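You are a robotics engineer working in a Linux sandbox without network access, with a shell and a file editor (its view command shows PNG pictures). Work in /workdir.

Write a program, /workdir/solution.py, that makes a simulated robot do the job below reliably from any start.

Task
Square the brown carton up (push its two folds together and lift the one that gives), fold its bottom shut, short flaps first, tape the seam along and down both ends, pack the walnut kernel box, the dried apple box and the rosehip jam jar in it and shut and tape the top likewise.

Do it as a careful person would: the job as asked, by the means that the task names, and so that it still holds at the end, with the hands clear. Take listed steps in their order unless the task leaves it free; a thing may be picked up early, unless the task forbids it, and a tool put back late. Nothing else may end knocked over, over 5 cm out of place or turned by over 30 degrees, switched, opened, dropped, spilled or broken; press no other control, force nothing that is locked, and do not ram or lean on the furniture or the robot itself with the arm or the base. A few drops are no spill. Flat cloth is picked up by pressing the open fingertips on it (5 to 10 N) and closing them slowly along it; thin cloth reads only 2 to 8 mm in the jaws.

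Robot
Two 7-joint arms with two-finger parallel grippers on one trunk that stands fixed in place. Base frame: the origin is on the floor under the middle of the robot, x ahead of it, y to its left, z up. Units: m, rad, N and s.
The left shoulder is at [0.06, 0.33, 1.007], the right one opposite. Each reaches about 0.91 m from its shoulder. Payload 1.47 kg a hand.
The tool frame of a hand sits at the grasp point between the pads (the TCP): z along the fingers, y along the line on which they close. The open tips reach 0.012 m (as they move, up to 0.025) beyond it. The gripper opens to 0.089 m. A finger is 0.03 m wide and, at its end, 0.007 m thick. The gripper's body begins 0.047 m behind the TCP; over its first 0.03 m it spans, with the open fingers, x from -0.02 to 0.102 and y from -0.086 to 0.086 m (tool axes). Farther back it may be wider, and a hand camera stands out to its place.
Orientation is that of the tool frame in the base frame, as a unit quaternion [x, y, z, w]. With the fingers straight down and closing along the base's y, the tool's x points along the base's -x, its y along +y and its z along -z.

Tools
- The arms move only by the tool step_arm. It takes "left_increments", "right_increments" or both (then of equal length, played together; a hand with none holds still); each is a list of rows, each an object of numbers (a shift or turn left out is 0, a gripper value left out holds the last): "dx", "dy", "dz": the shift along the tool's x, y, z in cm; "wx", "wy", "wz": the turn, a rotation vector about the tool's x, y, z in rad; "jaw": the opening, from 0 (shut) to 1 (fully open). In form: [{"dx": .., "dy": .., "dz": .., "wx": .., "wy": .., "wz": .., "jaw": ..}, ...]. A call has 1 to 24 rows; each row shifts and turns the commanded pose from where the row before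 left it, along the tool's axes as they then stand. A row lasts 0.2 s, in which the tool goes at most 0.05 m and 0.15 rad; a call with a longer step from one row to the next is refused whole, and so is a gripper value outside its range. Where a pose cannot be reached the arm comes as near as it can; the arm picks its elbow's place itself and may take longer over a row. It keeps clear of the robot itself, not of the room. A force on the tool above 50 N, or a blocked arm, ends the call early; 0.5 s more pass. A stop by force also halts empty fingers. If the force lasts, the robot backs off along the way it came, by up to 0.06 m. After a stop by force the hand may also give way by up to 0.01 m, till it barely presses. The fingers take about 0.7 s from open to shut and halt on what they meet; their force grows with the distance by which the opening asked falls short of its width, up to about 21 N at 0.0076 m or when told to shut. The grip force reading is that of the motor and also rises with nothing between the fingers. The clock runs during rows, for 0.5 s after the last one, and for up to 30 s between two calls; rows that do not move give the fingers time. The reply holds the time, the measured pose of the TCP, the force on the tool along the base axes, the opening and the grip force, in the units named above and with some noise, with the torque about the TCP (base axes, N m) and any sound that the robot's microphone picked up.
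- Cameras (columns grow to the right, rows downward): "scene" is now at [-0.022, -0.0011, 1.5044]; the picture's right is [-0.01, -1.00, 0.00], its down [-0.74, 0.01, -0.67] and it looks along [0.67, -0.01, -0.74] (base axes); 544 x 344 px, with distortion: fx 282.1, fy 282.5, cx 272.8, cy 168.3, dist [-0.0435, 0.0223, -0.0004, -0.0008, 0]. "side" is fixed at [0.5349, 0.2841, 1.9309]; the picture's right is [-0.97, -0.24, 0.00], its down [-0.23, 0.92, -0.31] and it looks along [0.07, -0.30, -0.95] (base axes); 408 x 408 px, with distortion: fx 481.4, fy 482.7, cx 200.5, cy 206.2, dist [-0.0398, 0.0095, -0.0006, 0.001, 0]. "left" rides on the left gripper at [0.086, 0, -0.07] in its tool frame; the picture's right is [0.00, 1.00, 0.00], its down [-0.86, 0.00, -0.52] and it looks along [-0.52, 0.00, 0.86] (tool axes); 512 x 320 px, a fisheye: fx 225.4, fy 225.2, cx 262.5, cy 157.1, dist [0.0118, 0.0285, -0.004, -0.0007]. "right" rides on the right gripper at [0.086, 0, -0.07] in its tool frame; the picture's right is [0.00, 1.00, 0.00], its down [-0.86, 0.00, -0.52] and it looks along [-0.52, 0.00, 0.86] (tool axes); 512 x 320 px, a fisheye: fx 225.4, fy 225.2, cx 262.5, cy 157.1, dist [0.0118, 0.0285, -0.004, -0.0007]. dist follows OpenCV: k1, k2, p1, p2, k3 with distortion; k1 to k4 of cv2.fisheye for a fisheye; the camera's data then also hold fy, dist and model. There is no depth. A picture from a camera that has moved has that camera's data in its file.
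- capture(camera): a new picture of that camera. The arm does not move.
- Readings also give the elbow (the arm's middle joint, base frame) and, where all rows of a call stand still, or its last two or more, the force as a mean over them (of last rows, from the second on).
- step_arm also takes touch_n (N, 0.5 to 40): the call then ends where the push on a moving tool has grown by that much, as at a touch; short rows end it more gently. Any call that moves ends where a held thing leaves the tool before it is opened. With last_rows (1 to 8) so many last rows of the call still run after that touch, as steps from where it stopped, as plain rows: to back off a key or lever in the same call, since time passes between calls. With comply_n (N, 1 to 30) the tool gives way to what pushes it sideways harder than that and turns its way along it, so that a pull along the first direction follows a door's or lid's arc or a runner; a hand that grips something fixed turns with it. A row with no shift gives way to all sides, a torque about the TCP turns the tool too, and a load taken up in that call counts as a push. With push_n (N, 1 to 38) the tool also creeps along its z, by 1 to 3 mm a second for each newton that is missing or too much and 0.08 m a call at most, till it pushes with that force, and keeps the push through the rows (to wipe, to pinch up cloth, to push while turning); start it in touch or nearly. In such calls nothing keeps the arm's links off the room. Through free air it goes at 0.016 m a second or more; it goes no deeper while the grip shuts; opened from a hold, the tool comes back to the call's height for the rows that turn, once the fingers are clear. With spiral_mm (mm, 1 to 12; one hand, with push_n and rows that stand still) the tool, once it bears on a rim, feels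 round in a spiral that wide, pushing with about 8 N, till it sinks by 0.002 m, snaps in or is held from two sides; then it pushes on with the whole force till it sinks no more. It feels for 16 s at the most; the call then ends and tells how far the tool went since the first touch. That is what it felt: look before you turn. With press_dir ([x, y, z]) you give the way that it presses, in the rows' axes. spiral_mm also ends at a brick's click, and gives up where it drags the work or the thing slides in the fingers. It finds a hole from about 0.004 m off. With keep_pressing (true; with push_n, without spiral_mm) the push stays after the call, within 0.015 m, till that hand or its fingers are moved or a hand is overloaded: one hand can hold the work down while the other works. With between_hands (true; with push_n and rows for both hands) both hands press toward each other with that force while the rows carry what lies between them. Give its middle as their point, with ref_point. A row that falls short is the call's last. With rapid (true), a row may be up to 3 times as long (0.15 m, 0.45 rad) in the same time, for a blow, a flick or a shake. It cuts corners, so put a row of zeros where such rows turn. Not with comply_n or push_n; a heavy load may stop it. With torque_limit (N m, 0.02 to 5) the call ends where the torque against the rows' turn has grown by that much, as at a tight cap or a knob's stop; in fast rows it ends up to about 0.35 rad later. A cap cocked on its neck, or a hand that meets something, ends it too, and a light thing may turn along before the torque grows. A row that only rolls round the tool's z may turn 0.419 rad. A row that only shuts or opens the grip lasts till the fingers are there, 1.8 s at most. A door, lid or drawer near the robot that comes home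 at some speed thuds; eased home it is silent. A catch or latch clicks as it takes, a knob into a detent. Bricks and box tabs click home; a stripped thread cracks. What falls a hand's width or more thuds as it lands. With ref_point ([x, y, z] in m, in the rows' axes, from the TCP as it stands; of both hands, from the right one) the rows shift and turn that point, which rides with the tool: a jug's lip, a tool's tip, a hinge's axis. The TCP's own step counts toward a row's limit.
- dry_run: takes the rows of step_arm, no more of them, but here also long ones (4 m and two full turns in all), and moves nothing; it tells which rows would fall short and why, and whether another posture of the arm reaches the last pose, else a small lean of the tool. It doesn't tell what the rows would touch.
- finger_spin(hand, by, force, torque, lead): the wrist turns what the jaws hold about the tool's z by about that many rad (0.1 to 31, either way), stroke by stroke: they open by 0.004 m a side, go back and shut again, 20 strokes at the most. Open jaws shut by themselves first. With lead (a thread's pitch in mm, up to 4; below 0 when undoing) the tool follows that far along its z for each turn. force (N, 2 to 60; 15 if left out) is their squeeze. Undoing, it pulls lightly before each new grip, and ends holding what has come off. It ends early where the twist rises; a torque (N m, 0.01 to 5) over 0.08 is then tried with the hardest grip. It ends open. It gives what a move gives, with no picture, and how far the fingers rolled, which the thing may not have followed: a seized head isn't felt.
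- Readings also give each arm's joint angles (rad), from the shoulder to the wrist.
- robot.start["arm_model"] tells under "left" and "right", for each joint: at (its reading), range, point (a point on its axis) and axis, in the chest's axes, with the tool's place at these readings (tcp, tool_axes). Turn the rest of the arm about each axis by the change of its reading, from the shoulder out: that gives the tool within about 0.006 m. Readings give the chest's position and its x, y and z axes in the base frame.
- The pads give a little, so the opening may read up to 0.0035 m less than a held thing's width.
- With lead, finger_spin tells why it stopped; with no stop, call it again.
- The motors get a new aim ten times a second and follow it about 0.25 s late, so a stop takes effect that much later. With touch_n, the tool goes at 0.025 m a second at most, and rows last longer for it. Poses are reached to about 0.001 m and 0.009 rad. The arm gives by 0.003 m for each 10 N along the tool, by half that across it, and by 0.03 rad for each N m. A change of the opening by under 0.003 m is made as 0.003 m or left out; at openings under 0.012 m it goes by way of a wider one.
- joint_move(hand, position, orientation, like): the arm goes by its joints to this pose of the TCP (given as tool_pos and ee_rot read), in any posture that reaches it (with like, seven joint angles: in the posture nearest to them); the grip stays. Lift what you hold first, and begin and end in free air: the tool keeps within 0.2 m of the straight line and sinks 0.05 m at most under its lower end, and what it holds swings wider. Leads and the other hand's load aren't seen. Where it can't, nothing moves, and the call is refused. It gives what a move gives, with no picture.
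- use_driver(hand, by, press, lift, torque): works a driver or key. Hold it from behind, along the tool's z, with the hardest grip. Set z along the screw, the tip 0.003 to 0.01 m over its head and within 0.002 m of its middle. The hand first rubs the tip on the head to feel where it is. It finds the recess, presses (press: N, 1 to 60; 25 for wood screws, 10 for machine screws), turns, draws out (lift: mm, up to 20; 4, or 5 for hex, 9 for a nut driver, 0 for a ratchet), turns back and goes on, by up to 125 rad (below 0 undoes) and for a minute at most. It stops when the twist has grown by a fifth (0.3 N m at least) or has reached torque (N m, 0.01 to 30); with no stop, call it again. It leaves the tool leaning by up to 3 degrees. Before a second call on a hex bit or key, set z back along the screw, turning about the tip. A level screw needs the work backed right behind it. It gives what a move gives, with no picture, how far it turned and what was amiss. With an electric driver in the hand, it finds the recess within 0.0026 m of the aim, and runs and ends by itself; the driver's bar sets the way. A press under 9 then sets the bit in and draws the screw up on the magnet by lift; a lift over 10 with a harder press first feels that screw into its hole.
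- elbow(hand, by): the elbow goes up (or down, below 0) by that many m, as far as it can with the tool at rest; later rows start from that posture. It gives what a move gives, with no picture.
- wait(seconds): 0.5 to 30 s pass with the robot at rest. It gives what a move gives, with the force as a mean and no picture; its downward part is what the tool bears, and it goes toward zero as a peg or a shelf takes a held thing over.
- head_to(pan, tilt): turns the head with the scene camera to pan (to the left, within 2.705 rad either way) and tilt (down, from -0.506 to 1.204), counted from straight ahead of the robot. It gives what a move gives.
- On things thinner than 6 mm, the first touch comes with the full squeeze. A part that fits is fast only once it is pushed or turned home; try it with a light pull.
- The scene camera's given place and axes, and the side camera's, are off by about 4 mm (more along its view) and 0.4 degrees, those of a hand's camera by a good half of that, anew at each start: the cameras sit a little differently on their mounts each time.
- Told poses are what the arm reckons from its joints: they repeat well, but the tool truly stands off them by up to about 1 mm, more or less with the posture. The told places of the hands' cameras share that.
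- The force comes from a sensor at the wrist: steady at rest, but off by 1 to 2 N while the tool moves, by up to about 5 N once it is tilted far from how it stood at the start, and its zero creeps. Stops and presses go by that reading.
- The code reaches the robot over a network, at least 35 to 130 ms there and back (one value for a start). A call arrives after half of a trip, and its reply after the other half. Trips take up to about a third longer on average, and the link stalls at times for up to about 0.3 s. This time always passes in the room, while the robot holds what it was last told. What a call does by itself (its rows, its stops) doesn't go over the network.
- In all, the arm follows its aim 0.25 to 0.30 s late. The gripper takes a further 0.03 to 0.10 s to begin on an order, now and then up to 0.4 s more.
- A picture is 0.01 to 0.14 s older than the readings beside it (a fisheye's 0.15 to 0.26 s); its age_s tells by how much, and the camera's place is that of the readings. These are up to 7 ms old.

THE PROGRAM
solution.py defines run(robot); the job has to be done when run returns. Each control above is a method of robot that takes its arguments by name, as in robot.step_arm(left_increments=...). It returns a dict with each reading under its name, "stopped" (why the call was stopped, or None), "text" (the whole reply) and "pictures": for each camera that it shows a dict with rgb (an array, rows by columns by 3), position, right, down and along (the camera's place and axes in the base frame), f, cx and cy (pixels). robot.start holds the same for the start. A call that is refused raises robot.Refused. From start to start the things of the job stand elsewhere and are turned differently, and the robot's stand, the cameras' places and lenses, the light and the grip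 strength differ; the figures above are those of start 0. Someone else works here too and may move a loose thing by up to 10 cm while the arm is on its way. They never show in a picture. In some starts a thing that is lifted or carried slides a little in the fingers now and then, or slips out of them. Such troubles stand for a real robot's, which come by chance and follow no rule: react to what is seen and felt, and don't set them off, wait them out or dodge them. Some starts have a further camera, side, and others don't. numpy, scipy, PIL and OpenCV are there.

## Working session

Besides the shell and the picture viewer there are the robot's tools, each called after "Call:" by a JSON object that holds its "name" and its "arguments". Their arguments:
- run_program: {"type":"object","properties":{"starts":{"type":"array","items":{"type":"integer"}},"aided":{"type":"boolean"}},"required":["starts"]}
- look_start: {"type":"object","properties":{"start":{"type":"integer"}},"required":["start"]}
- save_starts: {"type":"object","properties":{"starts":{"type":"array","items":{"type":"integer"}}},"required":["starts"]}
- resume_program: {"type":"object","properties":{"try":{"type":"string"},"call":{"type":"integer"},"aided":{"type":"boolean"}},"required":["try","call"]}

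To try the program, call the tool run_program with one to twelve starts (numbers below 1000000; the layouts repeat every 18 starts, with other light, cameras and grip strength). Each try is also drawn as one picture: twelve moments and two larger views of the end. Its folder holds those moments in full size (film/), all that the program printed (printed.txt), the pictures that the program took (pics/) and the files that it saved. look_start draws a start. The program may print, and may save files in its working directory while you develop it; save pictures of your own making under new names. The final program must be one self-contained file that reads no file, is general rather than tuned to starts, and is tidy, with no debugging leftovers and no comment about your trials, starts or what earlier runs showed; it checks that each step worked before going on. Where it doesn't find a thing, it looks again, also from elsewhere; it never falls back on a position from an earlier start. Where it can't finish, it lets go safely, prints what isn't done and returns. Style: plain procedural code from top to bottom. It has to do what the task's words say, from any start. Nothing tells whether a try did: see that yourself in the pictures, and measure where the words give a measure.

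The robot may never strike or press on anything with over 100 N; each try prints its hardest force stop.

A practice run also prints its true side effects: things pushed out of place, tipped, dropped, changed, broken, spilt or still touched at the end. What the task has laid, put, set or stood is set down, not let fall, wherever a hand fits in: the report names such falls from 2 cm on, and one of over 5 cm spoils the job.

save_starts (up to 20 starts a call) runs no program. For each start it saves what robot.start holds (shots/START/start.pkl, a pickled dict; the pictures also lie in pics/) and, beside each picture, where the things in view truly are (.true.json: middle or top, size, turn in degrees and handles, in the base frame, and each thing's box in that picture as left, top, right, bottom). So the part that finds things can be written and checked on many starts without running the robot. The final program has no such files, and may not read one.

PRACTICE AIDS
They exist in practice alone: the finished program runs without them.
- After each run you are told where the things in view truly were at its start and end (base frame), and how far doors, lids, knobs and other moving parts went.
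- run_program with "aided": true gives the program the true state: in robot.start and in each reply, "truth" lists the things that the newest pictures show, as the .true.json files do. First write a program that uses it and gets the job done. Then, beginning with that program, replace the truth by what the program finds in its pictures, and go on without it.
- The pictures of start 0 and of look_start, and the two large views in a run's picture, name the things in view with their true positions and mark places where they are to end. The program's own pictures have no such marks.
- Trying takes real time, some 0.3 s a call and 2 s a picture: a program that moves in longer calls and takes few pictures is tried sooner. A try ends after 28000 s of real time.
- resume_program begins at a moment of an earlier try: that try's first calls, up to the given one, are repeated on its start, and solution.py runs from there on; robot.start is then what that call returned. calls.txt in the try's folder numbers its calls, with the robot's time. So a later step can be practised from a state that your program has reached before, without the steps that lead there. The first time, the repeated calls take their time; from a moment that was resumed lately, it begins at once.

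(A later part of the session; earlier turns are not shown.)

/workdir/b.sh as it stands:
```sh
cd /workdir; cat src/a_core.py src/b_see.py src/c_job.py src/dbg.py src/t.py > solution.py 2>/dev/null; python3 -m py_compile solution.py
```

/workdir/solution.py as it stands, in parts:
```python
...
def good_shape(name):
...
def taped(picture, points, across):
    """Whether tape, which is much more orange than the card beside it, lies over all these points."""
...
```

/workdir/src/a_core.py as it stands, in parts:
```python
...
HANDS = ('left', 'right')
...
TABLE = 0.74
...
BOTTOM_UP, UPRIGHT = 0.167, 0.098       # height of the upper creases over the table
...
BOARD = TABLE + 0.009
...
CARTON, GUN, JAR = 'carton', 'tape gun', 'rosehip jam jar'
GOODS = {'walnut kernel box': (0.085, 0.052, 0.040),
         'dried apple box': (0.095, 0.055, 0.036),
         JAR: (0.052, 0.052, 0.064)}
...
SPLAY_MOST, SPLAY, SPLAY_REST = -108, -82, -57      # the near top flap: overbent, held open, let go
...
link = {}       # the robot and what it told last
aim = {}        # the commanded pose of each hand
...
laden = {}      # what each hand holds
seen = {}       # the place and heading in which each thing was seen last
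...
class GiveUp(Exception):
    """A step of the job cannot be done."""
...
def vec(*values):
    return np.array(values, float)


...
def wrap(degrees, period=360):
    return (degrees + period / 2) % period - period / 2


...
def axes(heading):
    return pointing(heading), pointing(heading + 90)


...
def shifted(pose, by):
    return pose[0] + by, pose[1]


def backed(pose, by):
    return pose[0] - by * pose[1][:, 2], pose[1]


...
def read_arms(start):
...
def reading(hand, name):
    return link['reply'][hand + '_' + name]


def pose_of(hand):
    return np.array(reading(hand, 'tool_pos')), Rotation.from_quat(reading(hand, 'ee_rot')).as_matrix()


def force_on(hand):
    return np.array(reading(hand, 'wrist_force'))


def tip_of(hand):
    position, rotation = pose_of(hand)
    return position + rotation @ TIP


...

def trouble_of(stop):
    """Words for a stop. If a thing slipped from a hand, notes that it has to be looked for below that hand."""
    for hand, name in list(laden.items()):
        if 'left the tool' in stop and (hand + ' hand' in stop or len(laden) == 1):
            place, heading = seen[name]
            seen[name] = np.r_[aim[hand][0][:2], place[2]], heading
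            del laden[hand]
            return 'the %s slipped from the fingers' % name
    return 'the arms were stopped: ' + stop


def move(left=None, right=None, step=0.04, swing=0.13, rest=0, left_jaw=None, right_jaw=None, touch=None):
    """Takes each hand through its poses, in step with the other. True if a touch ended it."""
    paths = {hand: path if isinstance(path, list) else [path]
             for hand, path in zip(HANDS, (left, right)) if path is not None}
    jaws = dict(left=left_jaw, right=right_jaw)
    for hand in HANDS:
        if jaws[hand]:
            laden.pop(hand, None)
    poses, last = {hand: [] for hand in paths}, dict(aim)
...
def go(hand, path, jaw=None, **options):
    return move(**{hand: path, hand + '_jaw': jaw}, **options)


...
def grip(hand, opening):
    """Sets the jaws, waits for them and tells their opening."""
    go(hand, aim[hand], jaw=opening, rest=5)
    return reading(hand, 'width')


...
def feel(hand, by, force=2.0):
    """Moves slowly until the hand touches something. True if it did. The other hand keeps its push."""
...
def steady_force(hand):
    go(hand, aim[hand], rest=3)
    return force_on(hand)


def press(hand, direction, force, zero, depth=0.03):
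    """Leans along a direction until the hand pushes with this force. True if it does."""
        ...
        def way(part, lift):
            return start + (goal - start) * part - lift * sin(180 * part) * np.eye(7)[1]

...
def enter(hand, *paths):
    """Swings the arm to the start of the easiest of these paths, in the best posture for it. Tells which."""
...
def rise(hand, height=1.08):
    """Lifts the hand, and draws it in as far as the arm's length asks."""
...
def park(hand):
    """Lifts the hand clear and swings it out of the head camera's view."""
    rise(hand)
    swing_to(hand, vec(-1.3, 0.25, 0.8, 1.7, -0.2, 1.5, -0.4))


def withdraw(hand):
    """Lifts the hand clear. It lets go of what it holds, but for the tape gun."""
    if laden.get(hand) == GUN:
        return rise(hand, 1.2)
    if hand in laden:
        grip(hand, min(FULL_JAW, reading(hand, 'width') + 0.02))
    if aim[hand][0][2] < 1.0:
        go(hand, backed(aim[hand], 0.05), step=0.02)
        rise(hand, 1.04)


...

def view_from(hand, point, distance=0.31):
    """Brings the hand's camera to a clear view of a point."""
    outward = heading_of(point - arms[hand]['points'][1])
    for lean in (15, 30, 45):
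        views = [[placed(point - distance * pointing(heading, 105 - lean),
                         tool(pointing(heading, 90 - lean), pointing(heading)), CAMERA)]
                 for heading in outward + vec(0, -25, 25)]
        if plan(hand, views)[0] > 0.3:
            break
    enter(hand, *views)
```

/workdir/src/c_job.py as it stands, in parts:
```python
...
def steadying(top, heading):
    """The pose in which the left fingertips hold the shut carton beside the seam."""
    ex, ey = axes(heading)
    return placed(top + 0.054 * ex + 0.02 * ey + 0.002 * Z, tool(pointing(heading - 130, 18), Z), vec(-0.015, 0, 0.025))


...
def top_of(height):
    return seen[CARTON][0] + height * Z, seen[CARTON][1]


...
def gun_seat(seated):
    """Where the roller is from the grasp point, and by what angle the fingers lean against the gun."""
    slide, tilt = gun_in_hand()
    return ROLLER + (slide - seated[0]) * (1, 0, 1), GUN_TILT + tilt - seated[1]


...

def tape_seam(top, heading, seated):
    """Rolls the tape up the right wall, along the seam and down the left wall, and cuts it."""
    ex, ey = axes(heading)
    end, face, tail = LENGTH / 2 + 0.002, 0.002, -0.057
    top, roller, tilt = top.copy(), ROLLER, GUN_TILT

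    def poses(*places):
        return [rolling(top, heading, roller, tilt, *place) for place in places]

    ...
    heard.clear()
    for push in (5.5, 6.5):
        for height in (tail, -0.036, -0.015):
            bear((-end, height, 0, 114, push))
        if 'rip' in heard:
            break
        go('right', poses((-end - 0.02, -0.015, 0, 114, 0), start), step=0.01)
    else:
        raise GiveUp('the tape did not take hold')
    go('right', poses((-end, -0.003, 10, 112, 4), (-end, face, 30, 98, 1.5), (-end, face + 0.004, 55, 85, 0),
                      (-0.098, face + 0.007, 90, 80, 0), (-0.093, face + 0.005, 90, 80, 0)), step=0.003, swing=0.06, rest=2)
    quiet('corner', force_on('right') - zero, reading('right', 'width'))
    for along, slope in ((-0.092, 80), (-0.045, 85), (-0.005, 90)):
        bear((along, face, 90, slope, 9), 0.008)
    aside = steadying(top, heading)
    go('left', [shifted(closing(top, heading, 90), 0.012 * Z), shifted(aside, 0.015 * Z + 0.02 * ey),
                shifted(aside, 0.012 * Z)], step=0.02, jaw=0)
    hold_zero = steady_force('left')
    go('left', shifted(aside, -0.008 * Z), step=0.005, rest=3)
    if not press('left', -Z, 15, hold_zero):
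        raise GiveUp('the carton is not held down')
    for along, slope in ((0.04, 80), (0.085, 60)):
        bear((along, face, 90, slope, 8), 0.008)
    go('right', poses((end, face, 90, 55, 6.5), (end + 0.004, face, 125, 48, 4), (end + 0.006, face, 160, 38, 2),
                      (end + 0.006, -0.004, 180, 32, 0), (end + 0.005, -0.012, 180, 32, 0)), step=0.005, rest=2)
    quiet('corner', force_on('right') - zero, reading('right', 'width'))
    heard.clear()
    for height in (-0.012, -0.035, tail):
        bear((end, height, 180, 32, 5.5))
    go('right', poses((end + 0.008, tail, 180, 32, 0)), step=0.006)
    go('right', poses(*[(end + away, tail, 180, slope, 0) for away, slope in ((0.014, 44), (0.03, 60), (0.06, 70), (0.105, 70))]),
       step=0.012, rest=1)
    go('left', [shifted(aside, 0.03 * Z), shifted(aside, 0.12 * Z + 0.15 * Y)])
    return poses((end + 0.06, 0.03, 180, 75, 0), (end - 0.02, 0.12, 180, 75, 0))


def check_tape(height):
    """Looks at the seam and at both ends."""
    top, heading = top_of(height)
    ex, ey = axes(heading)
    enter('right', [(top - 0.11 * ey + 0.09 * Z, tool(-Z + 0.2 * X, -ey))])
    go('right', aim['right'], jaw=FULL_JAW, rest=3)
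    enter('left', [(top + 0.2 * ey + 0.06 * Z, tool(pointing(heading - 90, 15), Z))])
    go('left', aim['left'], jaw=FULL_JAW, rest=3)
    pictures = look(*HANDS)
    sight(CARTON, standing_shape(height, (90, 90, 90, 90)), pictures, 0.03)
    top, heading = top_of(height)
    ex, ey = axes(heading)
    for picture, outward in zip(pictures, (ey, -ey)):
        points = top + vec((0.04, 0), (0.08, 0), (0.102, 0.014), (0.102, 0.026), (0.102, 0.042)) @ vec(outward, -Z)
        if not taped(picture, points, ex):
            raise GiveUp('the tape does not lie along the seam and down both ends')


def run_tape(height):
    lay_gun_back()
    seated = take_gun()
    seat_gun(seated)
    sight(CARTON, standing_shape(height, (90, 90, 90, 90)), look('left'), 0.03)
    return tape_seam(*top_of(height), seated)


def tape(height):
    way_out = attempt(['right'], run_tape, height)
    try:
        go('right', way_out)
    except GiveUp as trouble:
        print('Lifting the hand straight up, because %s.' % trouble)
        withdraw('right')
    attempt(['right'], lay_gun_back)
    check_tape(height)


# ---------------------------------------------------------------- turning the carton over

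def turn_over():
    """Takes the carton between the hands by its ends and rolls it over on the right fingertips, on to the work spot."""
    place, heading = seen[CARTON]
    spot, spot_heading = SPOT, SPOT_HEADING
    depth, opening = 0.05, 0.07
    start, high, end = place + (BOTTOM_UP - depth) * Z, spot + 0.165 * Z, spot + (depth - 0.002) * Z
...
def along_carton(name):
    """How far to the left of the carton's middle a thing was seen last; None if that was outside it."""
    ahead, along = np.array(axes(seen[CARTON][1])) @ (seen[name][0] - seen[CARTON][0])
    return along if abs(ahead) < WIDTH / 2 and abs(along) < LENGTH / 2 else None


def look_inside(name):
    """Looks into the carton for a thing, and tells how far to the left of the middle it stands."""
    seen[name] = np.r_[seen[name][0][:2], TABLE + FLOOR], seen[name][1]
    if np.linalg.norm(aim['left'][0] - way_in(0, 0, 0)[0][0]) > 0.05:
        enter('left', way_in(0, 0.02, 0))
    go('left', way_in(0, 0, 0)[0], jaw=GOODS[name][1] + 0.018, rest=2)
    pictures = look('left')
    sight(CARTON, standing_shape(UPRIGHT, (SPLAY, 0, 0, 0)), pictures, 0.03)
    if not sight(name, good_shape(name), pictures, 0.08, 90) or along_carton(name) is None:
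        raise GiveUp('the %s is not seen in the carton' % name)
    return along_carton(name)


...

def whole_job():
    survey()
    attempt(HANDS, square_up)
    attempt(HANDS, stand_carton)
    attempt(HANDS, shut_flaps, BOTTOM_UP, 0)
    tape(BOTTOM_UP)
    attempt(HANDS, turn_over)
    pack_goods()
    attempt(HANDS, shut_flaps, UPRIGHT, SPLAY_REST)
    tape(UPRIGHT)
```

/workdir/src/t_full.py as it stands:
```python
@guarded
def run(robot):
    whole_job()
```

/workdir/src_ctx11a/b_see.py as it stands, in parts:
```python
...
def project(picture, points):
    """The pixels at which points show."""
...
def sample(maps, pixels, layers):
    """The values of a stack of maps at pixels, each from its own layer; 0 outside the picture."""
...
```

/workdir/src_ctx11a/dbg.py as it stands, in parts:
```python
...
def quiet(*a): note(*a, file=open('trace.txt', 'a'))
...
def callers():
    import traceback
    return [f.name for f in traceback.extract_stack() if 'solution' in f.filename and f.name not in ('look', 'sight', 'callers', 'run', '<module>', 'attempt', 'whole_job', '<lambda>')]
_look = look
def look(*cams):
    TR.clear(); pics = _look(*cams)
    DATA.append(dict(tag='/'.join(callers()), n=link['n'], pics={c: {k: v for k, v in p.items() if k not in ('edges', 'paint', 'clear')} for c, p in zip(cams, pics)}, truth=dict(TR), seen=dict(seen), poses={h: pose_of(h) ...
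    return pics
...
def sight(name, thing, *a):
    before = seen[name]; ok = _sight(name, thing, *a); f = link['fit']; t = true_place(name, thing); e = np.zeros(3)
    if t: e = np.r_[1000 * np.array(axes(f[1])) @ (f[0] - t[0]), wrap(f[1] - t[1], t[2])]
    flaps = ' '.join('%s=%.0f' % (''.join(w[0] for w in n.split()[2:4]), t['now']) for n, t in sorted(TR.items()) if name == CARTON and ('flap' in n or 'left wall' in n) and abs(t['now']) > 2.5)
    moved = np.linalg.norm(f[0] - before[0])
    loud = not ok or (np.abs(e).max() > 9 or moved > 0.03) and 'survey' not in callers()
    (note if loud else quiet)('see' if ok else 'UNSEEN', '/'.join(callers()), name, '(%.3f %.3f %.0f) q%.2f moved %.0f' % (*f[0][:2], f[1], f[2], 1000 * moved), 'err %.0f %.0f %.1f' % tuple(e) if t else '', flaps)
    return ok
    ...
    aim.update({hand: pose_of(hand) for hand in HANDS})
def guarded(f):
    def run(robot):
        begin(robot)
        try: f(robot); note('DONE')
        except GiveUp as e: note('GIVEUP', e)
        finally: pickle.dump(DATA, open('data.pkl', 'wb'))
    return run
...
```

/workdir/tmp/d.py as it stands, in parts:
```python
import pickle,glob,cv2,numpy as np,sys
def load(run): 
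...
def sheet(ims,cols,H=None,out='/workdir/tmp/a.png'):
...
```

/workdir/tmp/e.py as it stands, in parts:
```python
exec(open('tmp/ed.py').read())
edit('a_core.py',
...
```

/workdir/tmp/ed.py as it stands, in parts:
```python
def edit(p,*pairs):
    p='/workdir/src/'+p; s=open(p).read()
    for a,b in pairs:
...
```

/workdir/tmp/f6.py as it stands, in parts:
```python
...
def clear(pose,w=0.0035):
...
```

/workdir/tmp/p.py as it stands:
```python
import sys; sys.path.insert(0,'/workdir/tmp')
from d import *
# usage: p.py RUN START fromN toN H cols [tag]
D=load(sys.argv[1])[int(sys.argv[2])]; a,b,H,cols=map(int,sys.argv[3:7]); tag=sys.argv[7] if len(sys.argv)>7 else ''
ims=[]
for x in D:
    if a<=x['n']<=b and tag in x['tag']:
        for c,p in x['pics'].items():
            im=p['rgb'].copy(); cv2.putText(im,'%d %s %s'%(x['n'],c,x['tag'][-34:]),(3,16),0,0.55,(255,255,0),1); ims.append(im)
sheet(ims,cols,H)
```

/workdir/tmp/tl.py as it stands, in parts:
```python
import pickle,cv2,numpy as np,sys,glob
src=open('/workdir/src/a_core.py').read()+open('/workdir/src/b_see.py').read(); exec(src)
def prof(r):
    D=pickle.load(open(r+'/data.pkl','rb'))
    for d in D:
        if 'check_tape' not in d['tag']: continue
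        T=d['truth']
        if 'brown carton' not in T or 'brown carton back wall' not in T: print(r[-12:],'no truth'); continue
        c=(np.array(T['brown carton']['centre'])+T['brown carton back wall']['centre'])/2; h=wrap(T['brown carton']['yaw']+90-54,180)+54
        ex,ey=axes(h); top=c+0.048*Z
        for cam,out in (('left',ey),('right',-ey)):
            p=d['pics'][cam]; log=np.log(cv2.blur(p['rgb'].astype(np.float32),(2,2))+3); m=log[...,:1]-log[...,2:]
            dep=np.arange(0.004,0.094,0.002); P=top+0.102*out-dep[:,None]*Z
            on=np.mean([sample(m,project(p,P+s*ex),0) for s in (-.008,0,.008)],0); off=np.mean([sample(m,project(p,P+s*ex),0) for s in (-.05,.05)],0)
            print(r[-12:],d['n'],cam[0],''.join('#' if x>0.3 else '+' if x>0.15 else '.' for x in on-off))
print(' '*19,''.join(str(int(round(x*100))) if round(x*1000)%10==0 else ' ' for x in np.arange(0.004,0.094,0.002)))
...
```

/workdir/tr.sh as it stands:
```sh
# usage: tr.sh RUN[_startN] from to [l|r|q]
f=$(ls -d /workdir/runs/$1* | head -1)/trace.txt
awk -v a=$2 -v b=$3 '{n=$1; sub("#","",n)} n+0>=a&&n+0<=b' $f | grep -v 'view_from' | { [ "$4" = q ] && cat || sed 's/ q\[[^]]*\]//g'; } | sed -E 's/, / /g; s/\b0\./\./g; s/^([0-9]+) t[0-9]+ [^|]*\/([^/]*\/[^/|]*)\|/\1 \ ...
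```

```bash
cd /workdir && cat > tmp/w.sh <<'E'
python3 - "$@" <<'P'
import re,sys,glob
for a in sys.argv[1:]:
  for r in sorted(glob.glob('/workdir/runs/'+a+'*')):
    out=[r[-11:]]; last=None
    for l in open(r+'/trace.txt'):
        m=re.match(r'#(\d+) bear \[(\S+) (\S+) (\d+) \S+ \S+\] \[(\S+) (\S+) (\S+)\] (\S+)',l)
        if m:
            f=int(m[4]); F=float(m[7]) if f==90 else abs(-float(m[5])*.809+float(m[6])*.588)
            if f!=last: out.append('\n  #%s %s:'%(m[1],{0:'R',90:'T',180:'L'}[f])); last=f
            out.append('%.1f%s'%(F,'/%.1f'%(1000*float(m[8])-21.9) if float(m[8])>0.0221 else ''))
        elif 'heard' in l: out.append(''.join({'rip':'r','snap':'S'}.get(w,'<'+w+'>') for w in re.findall(r'\w+',l.split('heard:')[1])))
    print(' '.join(out))
P
E
sh tmp/w.sh 085; python3 tmp/p.py 085 55 58 58 480 2; sh tr.sh 085 27 38 q | cut -d'|' -f1,3 | grep -v '^#' | cut -c1-140
```

```text
085_start55 
  #6 R: 4.3/0.5 4.9/0.5 r 4.2/0.8 4.5/0.8 5.2/0.8 r 4.7/1.3 rr 
  #15 T: 15.7 9.0 r 10.2 r 10.7 9.4 rr 6.8 7.2 rr 6.5 7.2 r r 
  #30 L: 3.8/1.3 3.6/1.6 r 3.2/1.6 3.1/1.6 S
27 t297 tape_seam:1238/bear:1203 | [.483 -.114 1.098] F[1.2 -.7 2.6] w0.0219 q[-2.1 .6 2.5 2.5 2.2 .3 -.1]
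28 t302 tape_seam:1239 | [.404 -.055 1.045] F[1.1 -.7 -5.4] w0.0219 q[-2.2 .6 2.8 2.8 2.9 .5 -.9]
29 t304 tape_seam:1239 | [.397 -.05 1.025] F[1.0 -.6 -5.1] w0.0219 q[-2.1 .6 2.7 2.8 2.9 .6 -1.1]
30 t306 tape_seam:1244/bear:1203 | [.406 -.057 1.029] F[-2.6 2.5 -4.9] w0.0232 q[-2.1 .6 2.7 2.8 2.9 .6 -1.0]
31 t307 tape_seam:1244/bear:1203 | [.407 -.058 1.029] F[-2.4 2.4 -5.4] w0.0235 q[-2.1 .6 2.7 2.8 2.9 .6 -1.0]
32 t309 tape_seam:1244/bear:1203 | [.408 -.058 1.006] F[-2.2 2.0 -4.8] w0.0235 q[-2.1 .5 2.6 2.8 2.8 .7 -1.0]
33 t311 tape_seam:1244/bear:1203 | [.408 -.058 .984] F[-2.0 2.1 -5.0] w0.0235 q[-2.1 .5 2.6 2.9 2.8 .8 -1.0]
34 t313 tape_seam:1245 | [.396 -.05 .98] F[1.4 -.6 -5.4] w0.0219 q[-2.1 .5 2.6 2.9 2.9 .8 -1.1]
35 t316 tape_seam:1246 | [.405 -.056 1.038] F[.7 -.6 -5.0] w0.0219 q[-1.9 .7 2.5 2.7 2.8 .4 -.5]
36 t319 tape_seam:1248 | [.405 -.056 1.038] F[.7 -.7 -5.0] w0.0219 q[-1.9 .7 2.5 2.7 2.8 .4 -.5]
37 t321  | [.518 -.138 1.218] F[.7 -.2 -4.9] w0.0219 q[-1.4 .9 2.2 2.0 2.4 -.4 -.3]
38 t324 lay_gun_back:1135 | [.628 -.206 1.26] F[1.6 -1.0 -5.8] w0.0219 q[-1.9 .4 2.2 2.0 1.9 .4 .2]
```

View /workdir/tmp/a.png

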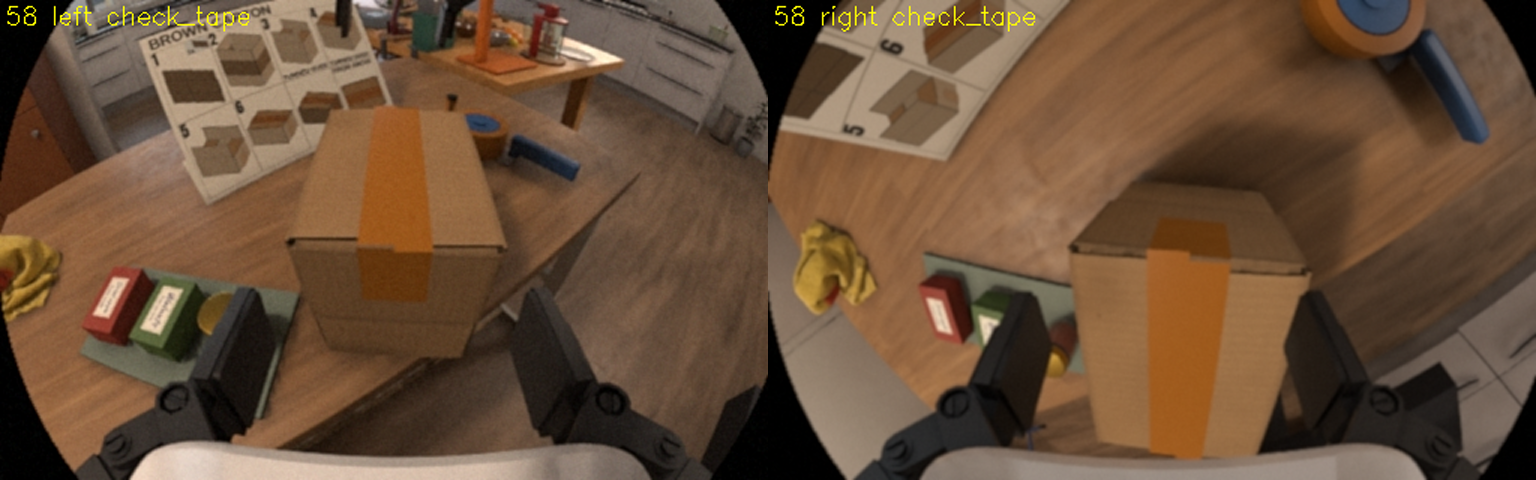

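```bash
cd /workdir && grep "tape \[" runs/085_start55/trace.txt; python3 - <<'E'
import sys; sys.argv=['x']
exec(open('tmp/tl.py').read())
d=pickle.load(open('runs/085_start55/data.pkl','rb'))[-1]; T=d['truth']
c=(np.array(T['brown carton']['centre'])+T['brown carton back wall']['centre'])/2; h=wrap(T['brown carton']['yaw']+90-54,180)+54
ex,ey=axes(h); top=c+0.048*Z; p=d['pics']['left']; log=np.log(cv2.blur(p['rgb'].astype(np.float32),(2,2))+3); m=log[...,:1]-log[...,2:]
dep=np.arange(0.004,0.094,0.008); P=top+0.102*ey-dep[:,None]*Z
for s in (-.05,-.035,0,.035,.05): print(s,np.round(sample(m,project(p,P+s*ex),0),2))
E
```

```text
#58 tape [0.796 0.928 0.935 1.050 0.923]
#58 tape [0.782 0.646 0.975 0.982 0.917]
                       1    2    3    4    5    6    7    8    9 
-0.05 [0.77 0.85 0.84 0.84 0.89 0.84 0.86 0.89 0.84 0.86 0.84 0.86]
-0.035 [0.76 0.8  0.87 0.85 0.84 0.85 0.91 0.83 0.89 0.88 0.86 0.85]
0 [1.9  1.88 1.89 1.85 2.02 2.12 1.88 1.21 0.84 0.85 0.87 0.85]
0.035 [0.85 0.84 0.89 0.87 0.86 0.83 0.89 0.85 0.87 0.84 0.89 0.84]
0.05 [0.86 0.88 0.84 0.87 0.89 0.91 0.87 0.87 0.86 0.85 0.87 0.83]
```

```bash
cd /workdir && python3 tmp/tl.py 085; python3 - <<'E'
import sys; sys.argv=['x']
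exec(open('tmp/tl.py').read())
D=pickle.load(open('runs/085_start55/data.pkl','rb')); print([(d['n'],d['tag']) for d in D])
d=D[-1]; T=d['truth']
c=(np.array(T['brown carton']['centre'])+T['brown carton back wall']['centre'])/2; h=wrap(T['brown carton']['yaw']+90-54,180)+54
ex,ey=axes(h); top=c+0.048*Z; p=d['pics']['left']; log=np.log(cv2.blur(p['rgb'].astype(np.float32),(2,2))+3); m=log[...,:1]-log[...,2:]
dep=np.arange(0.004,0.094,0.002); P=top+0.102*ey-dep[:,None]*Z
on=np.mean([sample(m,project(p,P+s*ex),0) for s in (-.008,0,.008)],0); off=np.mean([sample(m,project(p,P+s*ex),0) for s in (-.05,.05)],0); print(np.round(on-off,1))
E
```

```text
                       1    2    3    4    5    6    7    8    9 
/085_start55 58 l #############################................
/085_start55 58 r ################################+............
                       1    2    3    4    5    6    7    8    9 
[(3, 'tape_seam/gun_seat/gun_in_hand'), (58, 'check_tape')]
[ 1.1  1.   1.   1.   1.   1.   1.   1.   1.   1.   1.   1.   1.   1.
  1.   1.   1.   1.   0.9  1.   1.1  1.   0.9  0.9  1.   1.   0.9  0.6
  0.3  0.1  0.1  0.  -0.  -0.  -0.  -0.  -0.   0.   0.   0.  -0.  -0.
  0.   0.   0. ]
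```

```bash
cd /workdir && cat tmp/tl.py | sed -n 3,16p; sed "s/print(r\[-12:\],d\['n'\],cam\[0\],/print(np.round(on-off,1)[-20:],h,top,r[-12:],d['n'],cam[0],/" tmp/tl.py > tmp/tl2.py; python3 tmp/tl2.py 085
```

```text
def prof(r):
    D=pickle.load(open(r+'/data.pkl','rb'))
    for d in D:
        if 'check_tape' not in d['tag']: continue
        T=d['truth']
        if 'brown carton' not in T or 'brown carton back wall' not in T: print(r[-12:],'no truth'); continue
        c=(np.array(T['brown carton']['centre'])+T['brown carton back wall']['centre'])/2; h=wrap(T['brown carton']['yaw']+90-54,180)+54
        ex,ey=axes(h); top=c+0.048*Z
        for cam,out in (('left',ey),('right',-ey)):
            p=d['pics'][cam]; log=np.log(cv2.blur(p['rgb'].astype(np.float32),(2,2))+3); m=log[...,:1]-log[...,2:]
            dep=np.arange(0.004,0.094,0.002); P=top+0.102*out-dep[:,None]*Z
            on=np.mean([sample(m,project(p,P+s*ex),0) for s in (-.008,0,.008)],0); off=np.mean([sample(m,project(p,P+s*ex),0) for s in (-.05,.05)],0)
            print(r[-12:],d['n'],cam[0],''.join('#' if x>0.3 else '+' if x>0.15 else '.' for x in on-off))
print(' '*19,''.join(str(int(round(x*100))) if round(x*1000)%10==0 else ' ' for x in np.arange(0.004,0.094,0.002)))
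                       1    2    3    4    5    6    7    8    9 
[ 1.   0.9  0.6  0.3  0.1  0.1  0.  -0.  -0.  -0.  -0.  -0.   0.   0.
  0.  -0.  -0.   0.   0.   0. ] 53.0 [ 0.609  -0.2005  0.907 ] /085_start55 58 l #############################................
[ 0.9  0.9  0.9  0.8  0.7  0.5  0.4  0.2  0.1  0.1  0.1  0.   0.  -0.
 -0.  -0.  -0.  -0.  -0.  -0. ] 53.0 [ 0.609  -0.2005  0.907 ] /085_start55 58 r ################################+............
```

```bash
cd /workdir && python3 - <<'E'
s=open('tmp/tl.py').read()
i=s.index("            print(r[-12:],d['n'],cam[0]"); j=s.index("for a in sys.argv")
s=s[:i]+"""            k=np.flatnonzero(np.diff(np.r_[0,(on-off)>0.35,0])); mm=np.r_[dep,0.096]*1000
            print(r[-11:],d['n'] ,cam[0],' '.join('%.0f-%.0f'%(mm[a],mm[b]) for a,b in zip(k[::2],k[1::2])),end=' | ' if cam=='left' else '\\n')
"""+s[j:]
open('tmp/tl.py','w').write(s)
E
python3 tmp/tl.py 085 079
```

```text
085_start55 58 l 4-60 | 085_start55 58 r 4-68
079_start48 196 l 4-64 | 079_start48 196 r 4-54
079_start48 478 l 4-96 | 079_start48 478 r 4-96
079_start51 200 l 4-62 | 079_start51 200 r 4-62
079_start51 473 l 4-96 | 079_start51 473 r 4-96
079_start58 198 l 4-54 | 079_start58 198 r 4-68
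079_start58 473 l 4-96 | 079_start58 473 r 4-22 42-96
```

```bash
cd /workdir && ls runs/084_start58/film runs/084_start58/pics; python3 - <<'E'
import cv2,glob,numpy as np
F=sorted(glob.glob('/workdir/runs/084_start58/film/*.png'))
ims=[cv2.imread(f) for f in F]; print([i.shape for i in ims][:2],F[-3:])
cv2.imwrite('/workdir/tmp/a.png',np.hstack([ims[-8],ims[-1]]))
E
```

```text
runs/084_start58/film:
00_763s.png
01_763s.png
02_805s.png
03_805s.png
04_805s.png
05_805s.png
06_850s.png
07_850s.png
08_850s.png
09_850s.png
10_853s.png
11_853s.png
[(400, 640, 3), (400, 640, 3)] ['/workdir/runs/084_start58/film/09_850s.png', '/workdir/runs/084_start58/film/10_853s.png', '/workdir/runs/084_start58/film/11_853s.png']ls: cannot access 'runs/084_start58/pics': No such file or directory
```

View /workdir/tmp/a.png

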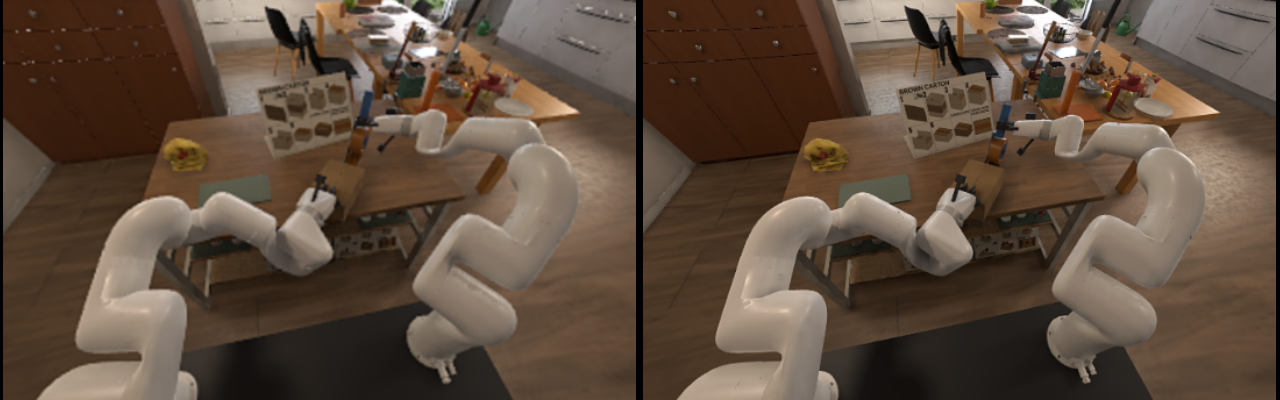

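```bash
cd /workdir && python3 - <<'E'
exec(open('tmp/ed.py').read())
edit('a_core.py',
("import re\n","import re\nfrom contextlib import suppress\n"),
(("def trouble_of(stop):","def move("),
'''def left_below(hand):
    """Notes that what a hand held has to be looked for below it. The goods may then stand on the board or beside it."""
    name = laden.pop(hand)
    place, heading = seen[name]
    seen[name] = np.r_[aim[hand][0][:2], (TABLE + BOARD) / 2 if name in GOODS else place[2]], heading
    return name


def trouble_of(stop):
    """Words for a stop."""
    for hand in laden:
        if 'left the tool' in stop and (hand + ' hand' in stop or len(laden) == 1):
            return 'the %s slipped from the fingers' % left_below(hand)
    return 'the arms were stopped: ' + stop


'''),
(("def withdraw(hand):","def view_from"),
'''def let_go(hand):
    """Lowers what the hand holds until it rests, and opens the fingers."""
    feel(hand, min(0, TABLE + 0.005 - tip_of(hand)[2]) * Z)
    if laden[hand] != CARTON:
        left_below(hand)
    grip(hand, reading(hand, 'width') + 0.014)


def withdraw(hand):
    """Lifts the hand clear. It lets go of what it holds, but for the tape gun."""
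    if laden.get(hand) == GUN:
        return rise(hand, 1.2)
    if hand in laden:
        let_go(hand)
    if aim[hand][0][2] < 1.0:
        go(hand, backed(aim[hand], 0.05), step=0.02)
        rise(hand, 1.04)


def attempt(hands, step, *arguments):
    """Does a step. If it goes wrong, takes these hands clear and begins it anew."""
    for tries_left in (3, 2, 1, 0):
        try:
            return step(*arguments)
        except GiveUp as trouble:
            if not tries_left:
                raise
            print('Trying again, because %s.' % trouble)
            for hand in hands:
                with suppress(GiveUp):
                    withdraw(hand)


'''))
edit('c_job.py',
("""        raise GiveUp('the tape did not take hold')
""","""        raise GiveUp('the tape did not take hold')
    if np.linalg.norm(gun_seat(seated)[0] - roller) > 0.008:
        raise GiveUp('the tape gun slid in the fingers')
"""),
(("    aside = steadying(top, heading)\n","    for along, slope in ((0.04"),
"""    go('left', [shifted(aim['left'], 0.025 * Z), shifted(steadying(top, heading), 0.015 * Z + 0.02 * ey)], step=0.02, jaw=0)
    hold_down(top, heading)
"""),
("(end + 0.006, -0.004, 180, 32, 0), (end + 0.005, -0.012, 180, 32, 0)), step=0.005, rest=2)\n    quiet('corner', force_on('right') - zero, reading('right', 'width'))\n",
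 "(end + 0.008, -0.004, 180, 32, 0), (end + 0.012, -0.012, 180, 32, 0)), step=0.005, rest=4)\n    quiet('corner', force_on('right') - zero, reading('right', 'width'))\n    zero = force_on('right')\n"),
("    go('left', [shifted(aside, 0.03 * Z), shifted(aside, 0.12 * Z + 0.15 * Y)])\n","    go('left', [shifted(aim['left'], 0.04 * Z), shifted(aim['left'], 0.13 * Z + 0.15 * Y)])\n"),
("def tape_seam(","""def hold_down(top, heading):
    \"\"\"Presses the left fingertips on the shut carton, beside the tape gun's way.\"\"\"
    aside = steadying(top, heading)
    go('left', shifted(aside, 0.012 * Z), step=0.02, jaw=0)
    zero = steady_force('left')
    go('left', shifted(aside, -0.008 * Z), step=0.005, rest=3)
    if not press('left', -Z, 15, zero):
        raise GiveUp('the carton is not held down')


def tape_seam("""),
("""def check_tape(height):
    \"\"\"Looks at the seam and at both ends.\"\"\"""","""def well_taped(height):
    \"\"\"Looks whether the tape lies along the seam and down both ends.\"\"\""""),
(("    for picture, outward in zip(pictures, (ey, -ey)):","def run_tape"),
"""    spots = vec((0.01, 0), (0.045, 0), (0.08, 0), (0.102, 0.014), (0.102, 0.024), (0.102, 0.034), (0.102, 0.042))
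    return all(taped(picture, top + spots @ vec(outward, -Z), ex) for picture, outward in zip(pictures, (ey, -ey)))


"""),
(("def tape(height):","\n\n# ---------------------------------------------------------------- turning"),
'''def tape(height):
    """Tapes the seam that the left hand holds shut, and once more if the tape has a gap."""
    for _ in range(3):
        way_out = attempt(['right'], run_tape, height)
        try:
            go('right', way_out)
        except GiveUp:
            withdraw('right')
        attempt(['right'], lay_gun_back)
        if attempt(HANDS, well_taped, height):
            return
        print('Taping again, because the tape has a gap.')
        rise('right')
        aside = steadying(*top_of(height))
        enter('left', [shifted(aside, 0.1 * Z + 0.08 * Y), aside])
        hold_down(*top_of(height))
    raise GiveUp('the tape does not lie along the seam and down both ends')
'''),
(("def whole_job():",None),
'''# ---------------------------------------------------------------- the job

def clear_away():
    """Puts back what the hands hold, and takes them clear of the table."""
    for hand in HANDS[::-1]:
        with suppress(GiveUp):
            withdraw(hand)
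    with suppress(GiveUp):
        attempt(['right'], lay_gun_back)
    for hand in HANDS:
        with suppress(GiveUp):
            if hand in laden:
                let_go(hand)
            rise(hand)


def run(robot):
    link.update(robot=robot, reply=robot.start)
    read_arms(robot.start)
    aim.update({hand: pose_of(hand) for hand in HANDS})
    steps = [('finding the things', lambda: attempt(HANDS, survey)),
             ('squaring the carton', lambda: attempt(HANDS, square_up)),
             ('standing it bottom up', lambda: attempt(HANDS, stand_carton)),
             ('shutting the bottom', lambda: attempt(HANDS, shut_flaps, BOTTOM_UP, 0)),
             ('taping the bottom', lambda: tape(BOTTOM_UP)),
             ('turning the carton over', lambda: attempt(HANDS, turn_over)),
             ('packing the goods', pack_goods),
             ('shutting the top', lambda: attempt(HANDS, shut_flaps, UPRIGHT, SPLAY_REST)),
             ('taping the top', lambda: tape(UPRIGHT))]
    for done, (_, step) in enumerate(steps):
        try:
            step()
        except (GiveUp, robot.Refused) as trouble:
            print('Stopping, because %s. Not done: %s.' % (trouble, ', '.join(words for words, _ in steps[done:])))
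            break
    else:
        print('The carton is packed and taped.')
    clear_away()
'''),
("""    if not sight(name, good_shape(name), pictures, 0.08, 90) or along_carton(name) is None:
        raise""","""    if not sight(name, good_shape(name), pictures, 0.08, 90) or along_carton(name) is None:
        park('left')
        sight(name, good_shape(name), look('scene'), 0.3, 90)
        raise"""))
s=open('src/dbg.py').read()
s=s.replace("def guarded(f):","_run = run\ndef guarded(f):")
open('src/dbg.py','w').write(s)
E
cat > src/t.py <<'E'
@guarded
def run(robot):
    _run(robot)
E
cp src/t.py src/t_full.py; sed -i "s/'whole_job', '<lambda>'/'whole_job', '<lambda>'/" src/dbg.py; sed -i "s/if 'check_tape' not in/if 'well_taped' not in d['tag'] and 'check_tape' not in/" tmp/tl.py; sh b.sh; grep -n "closing(top, heading, 90), 0.012" solution.py
```

```text
(no output)
```

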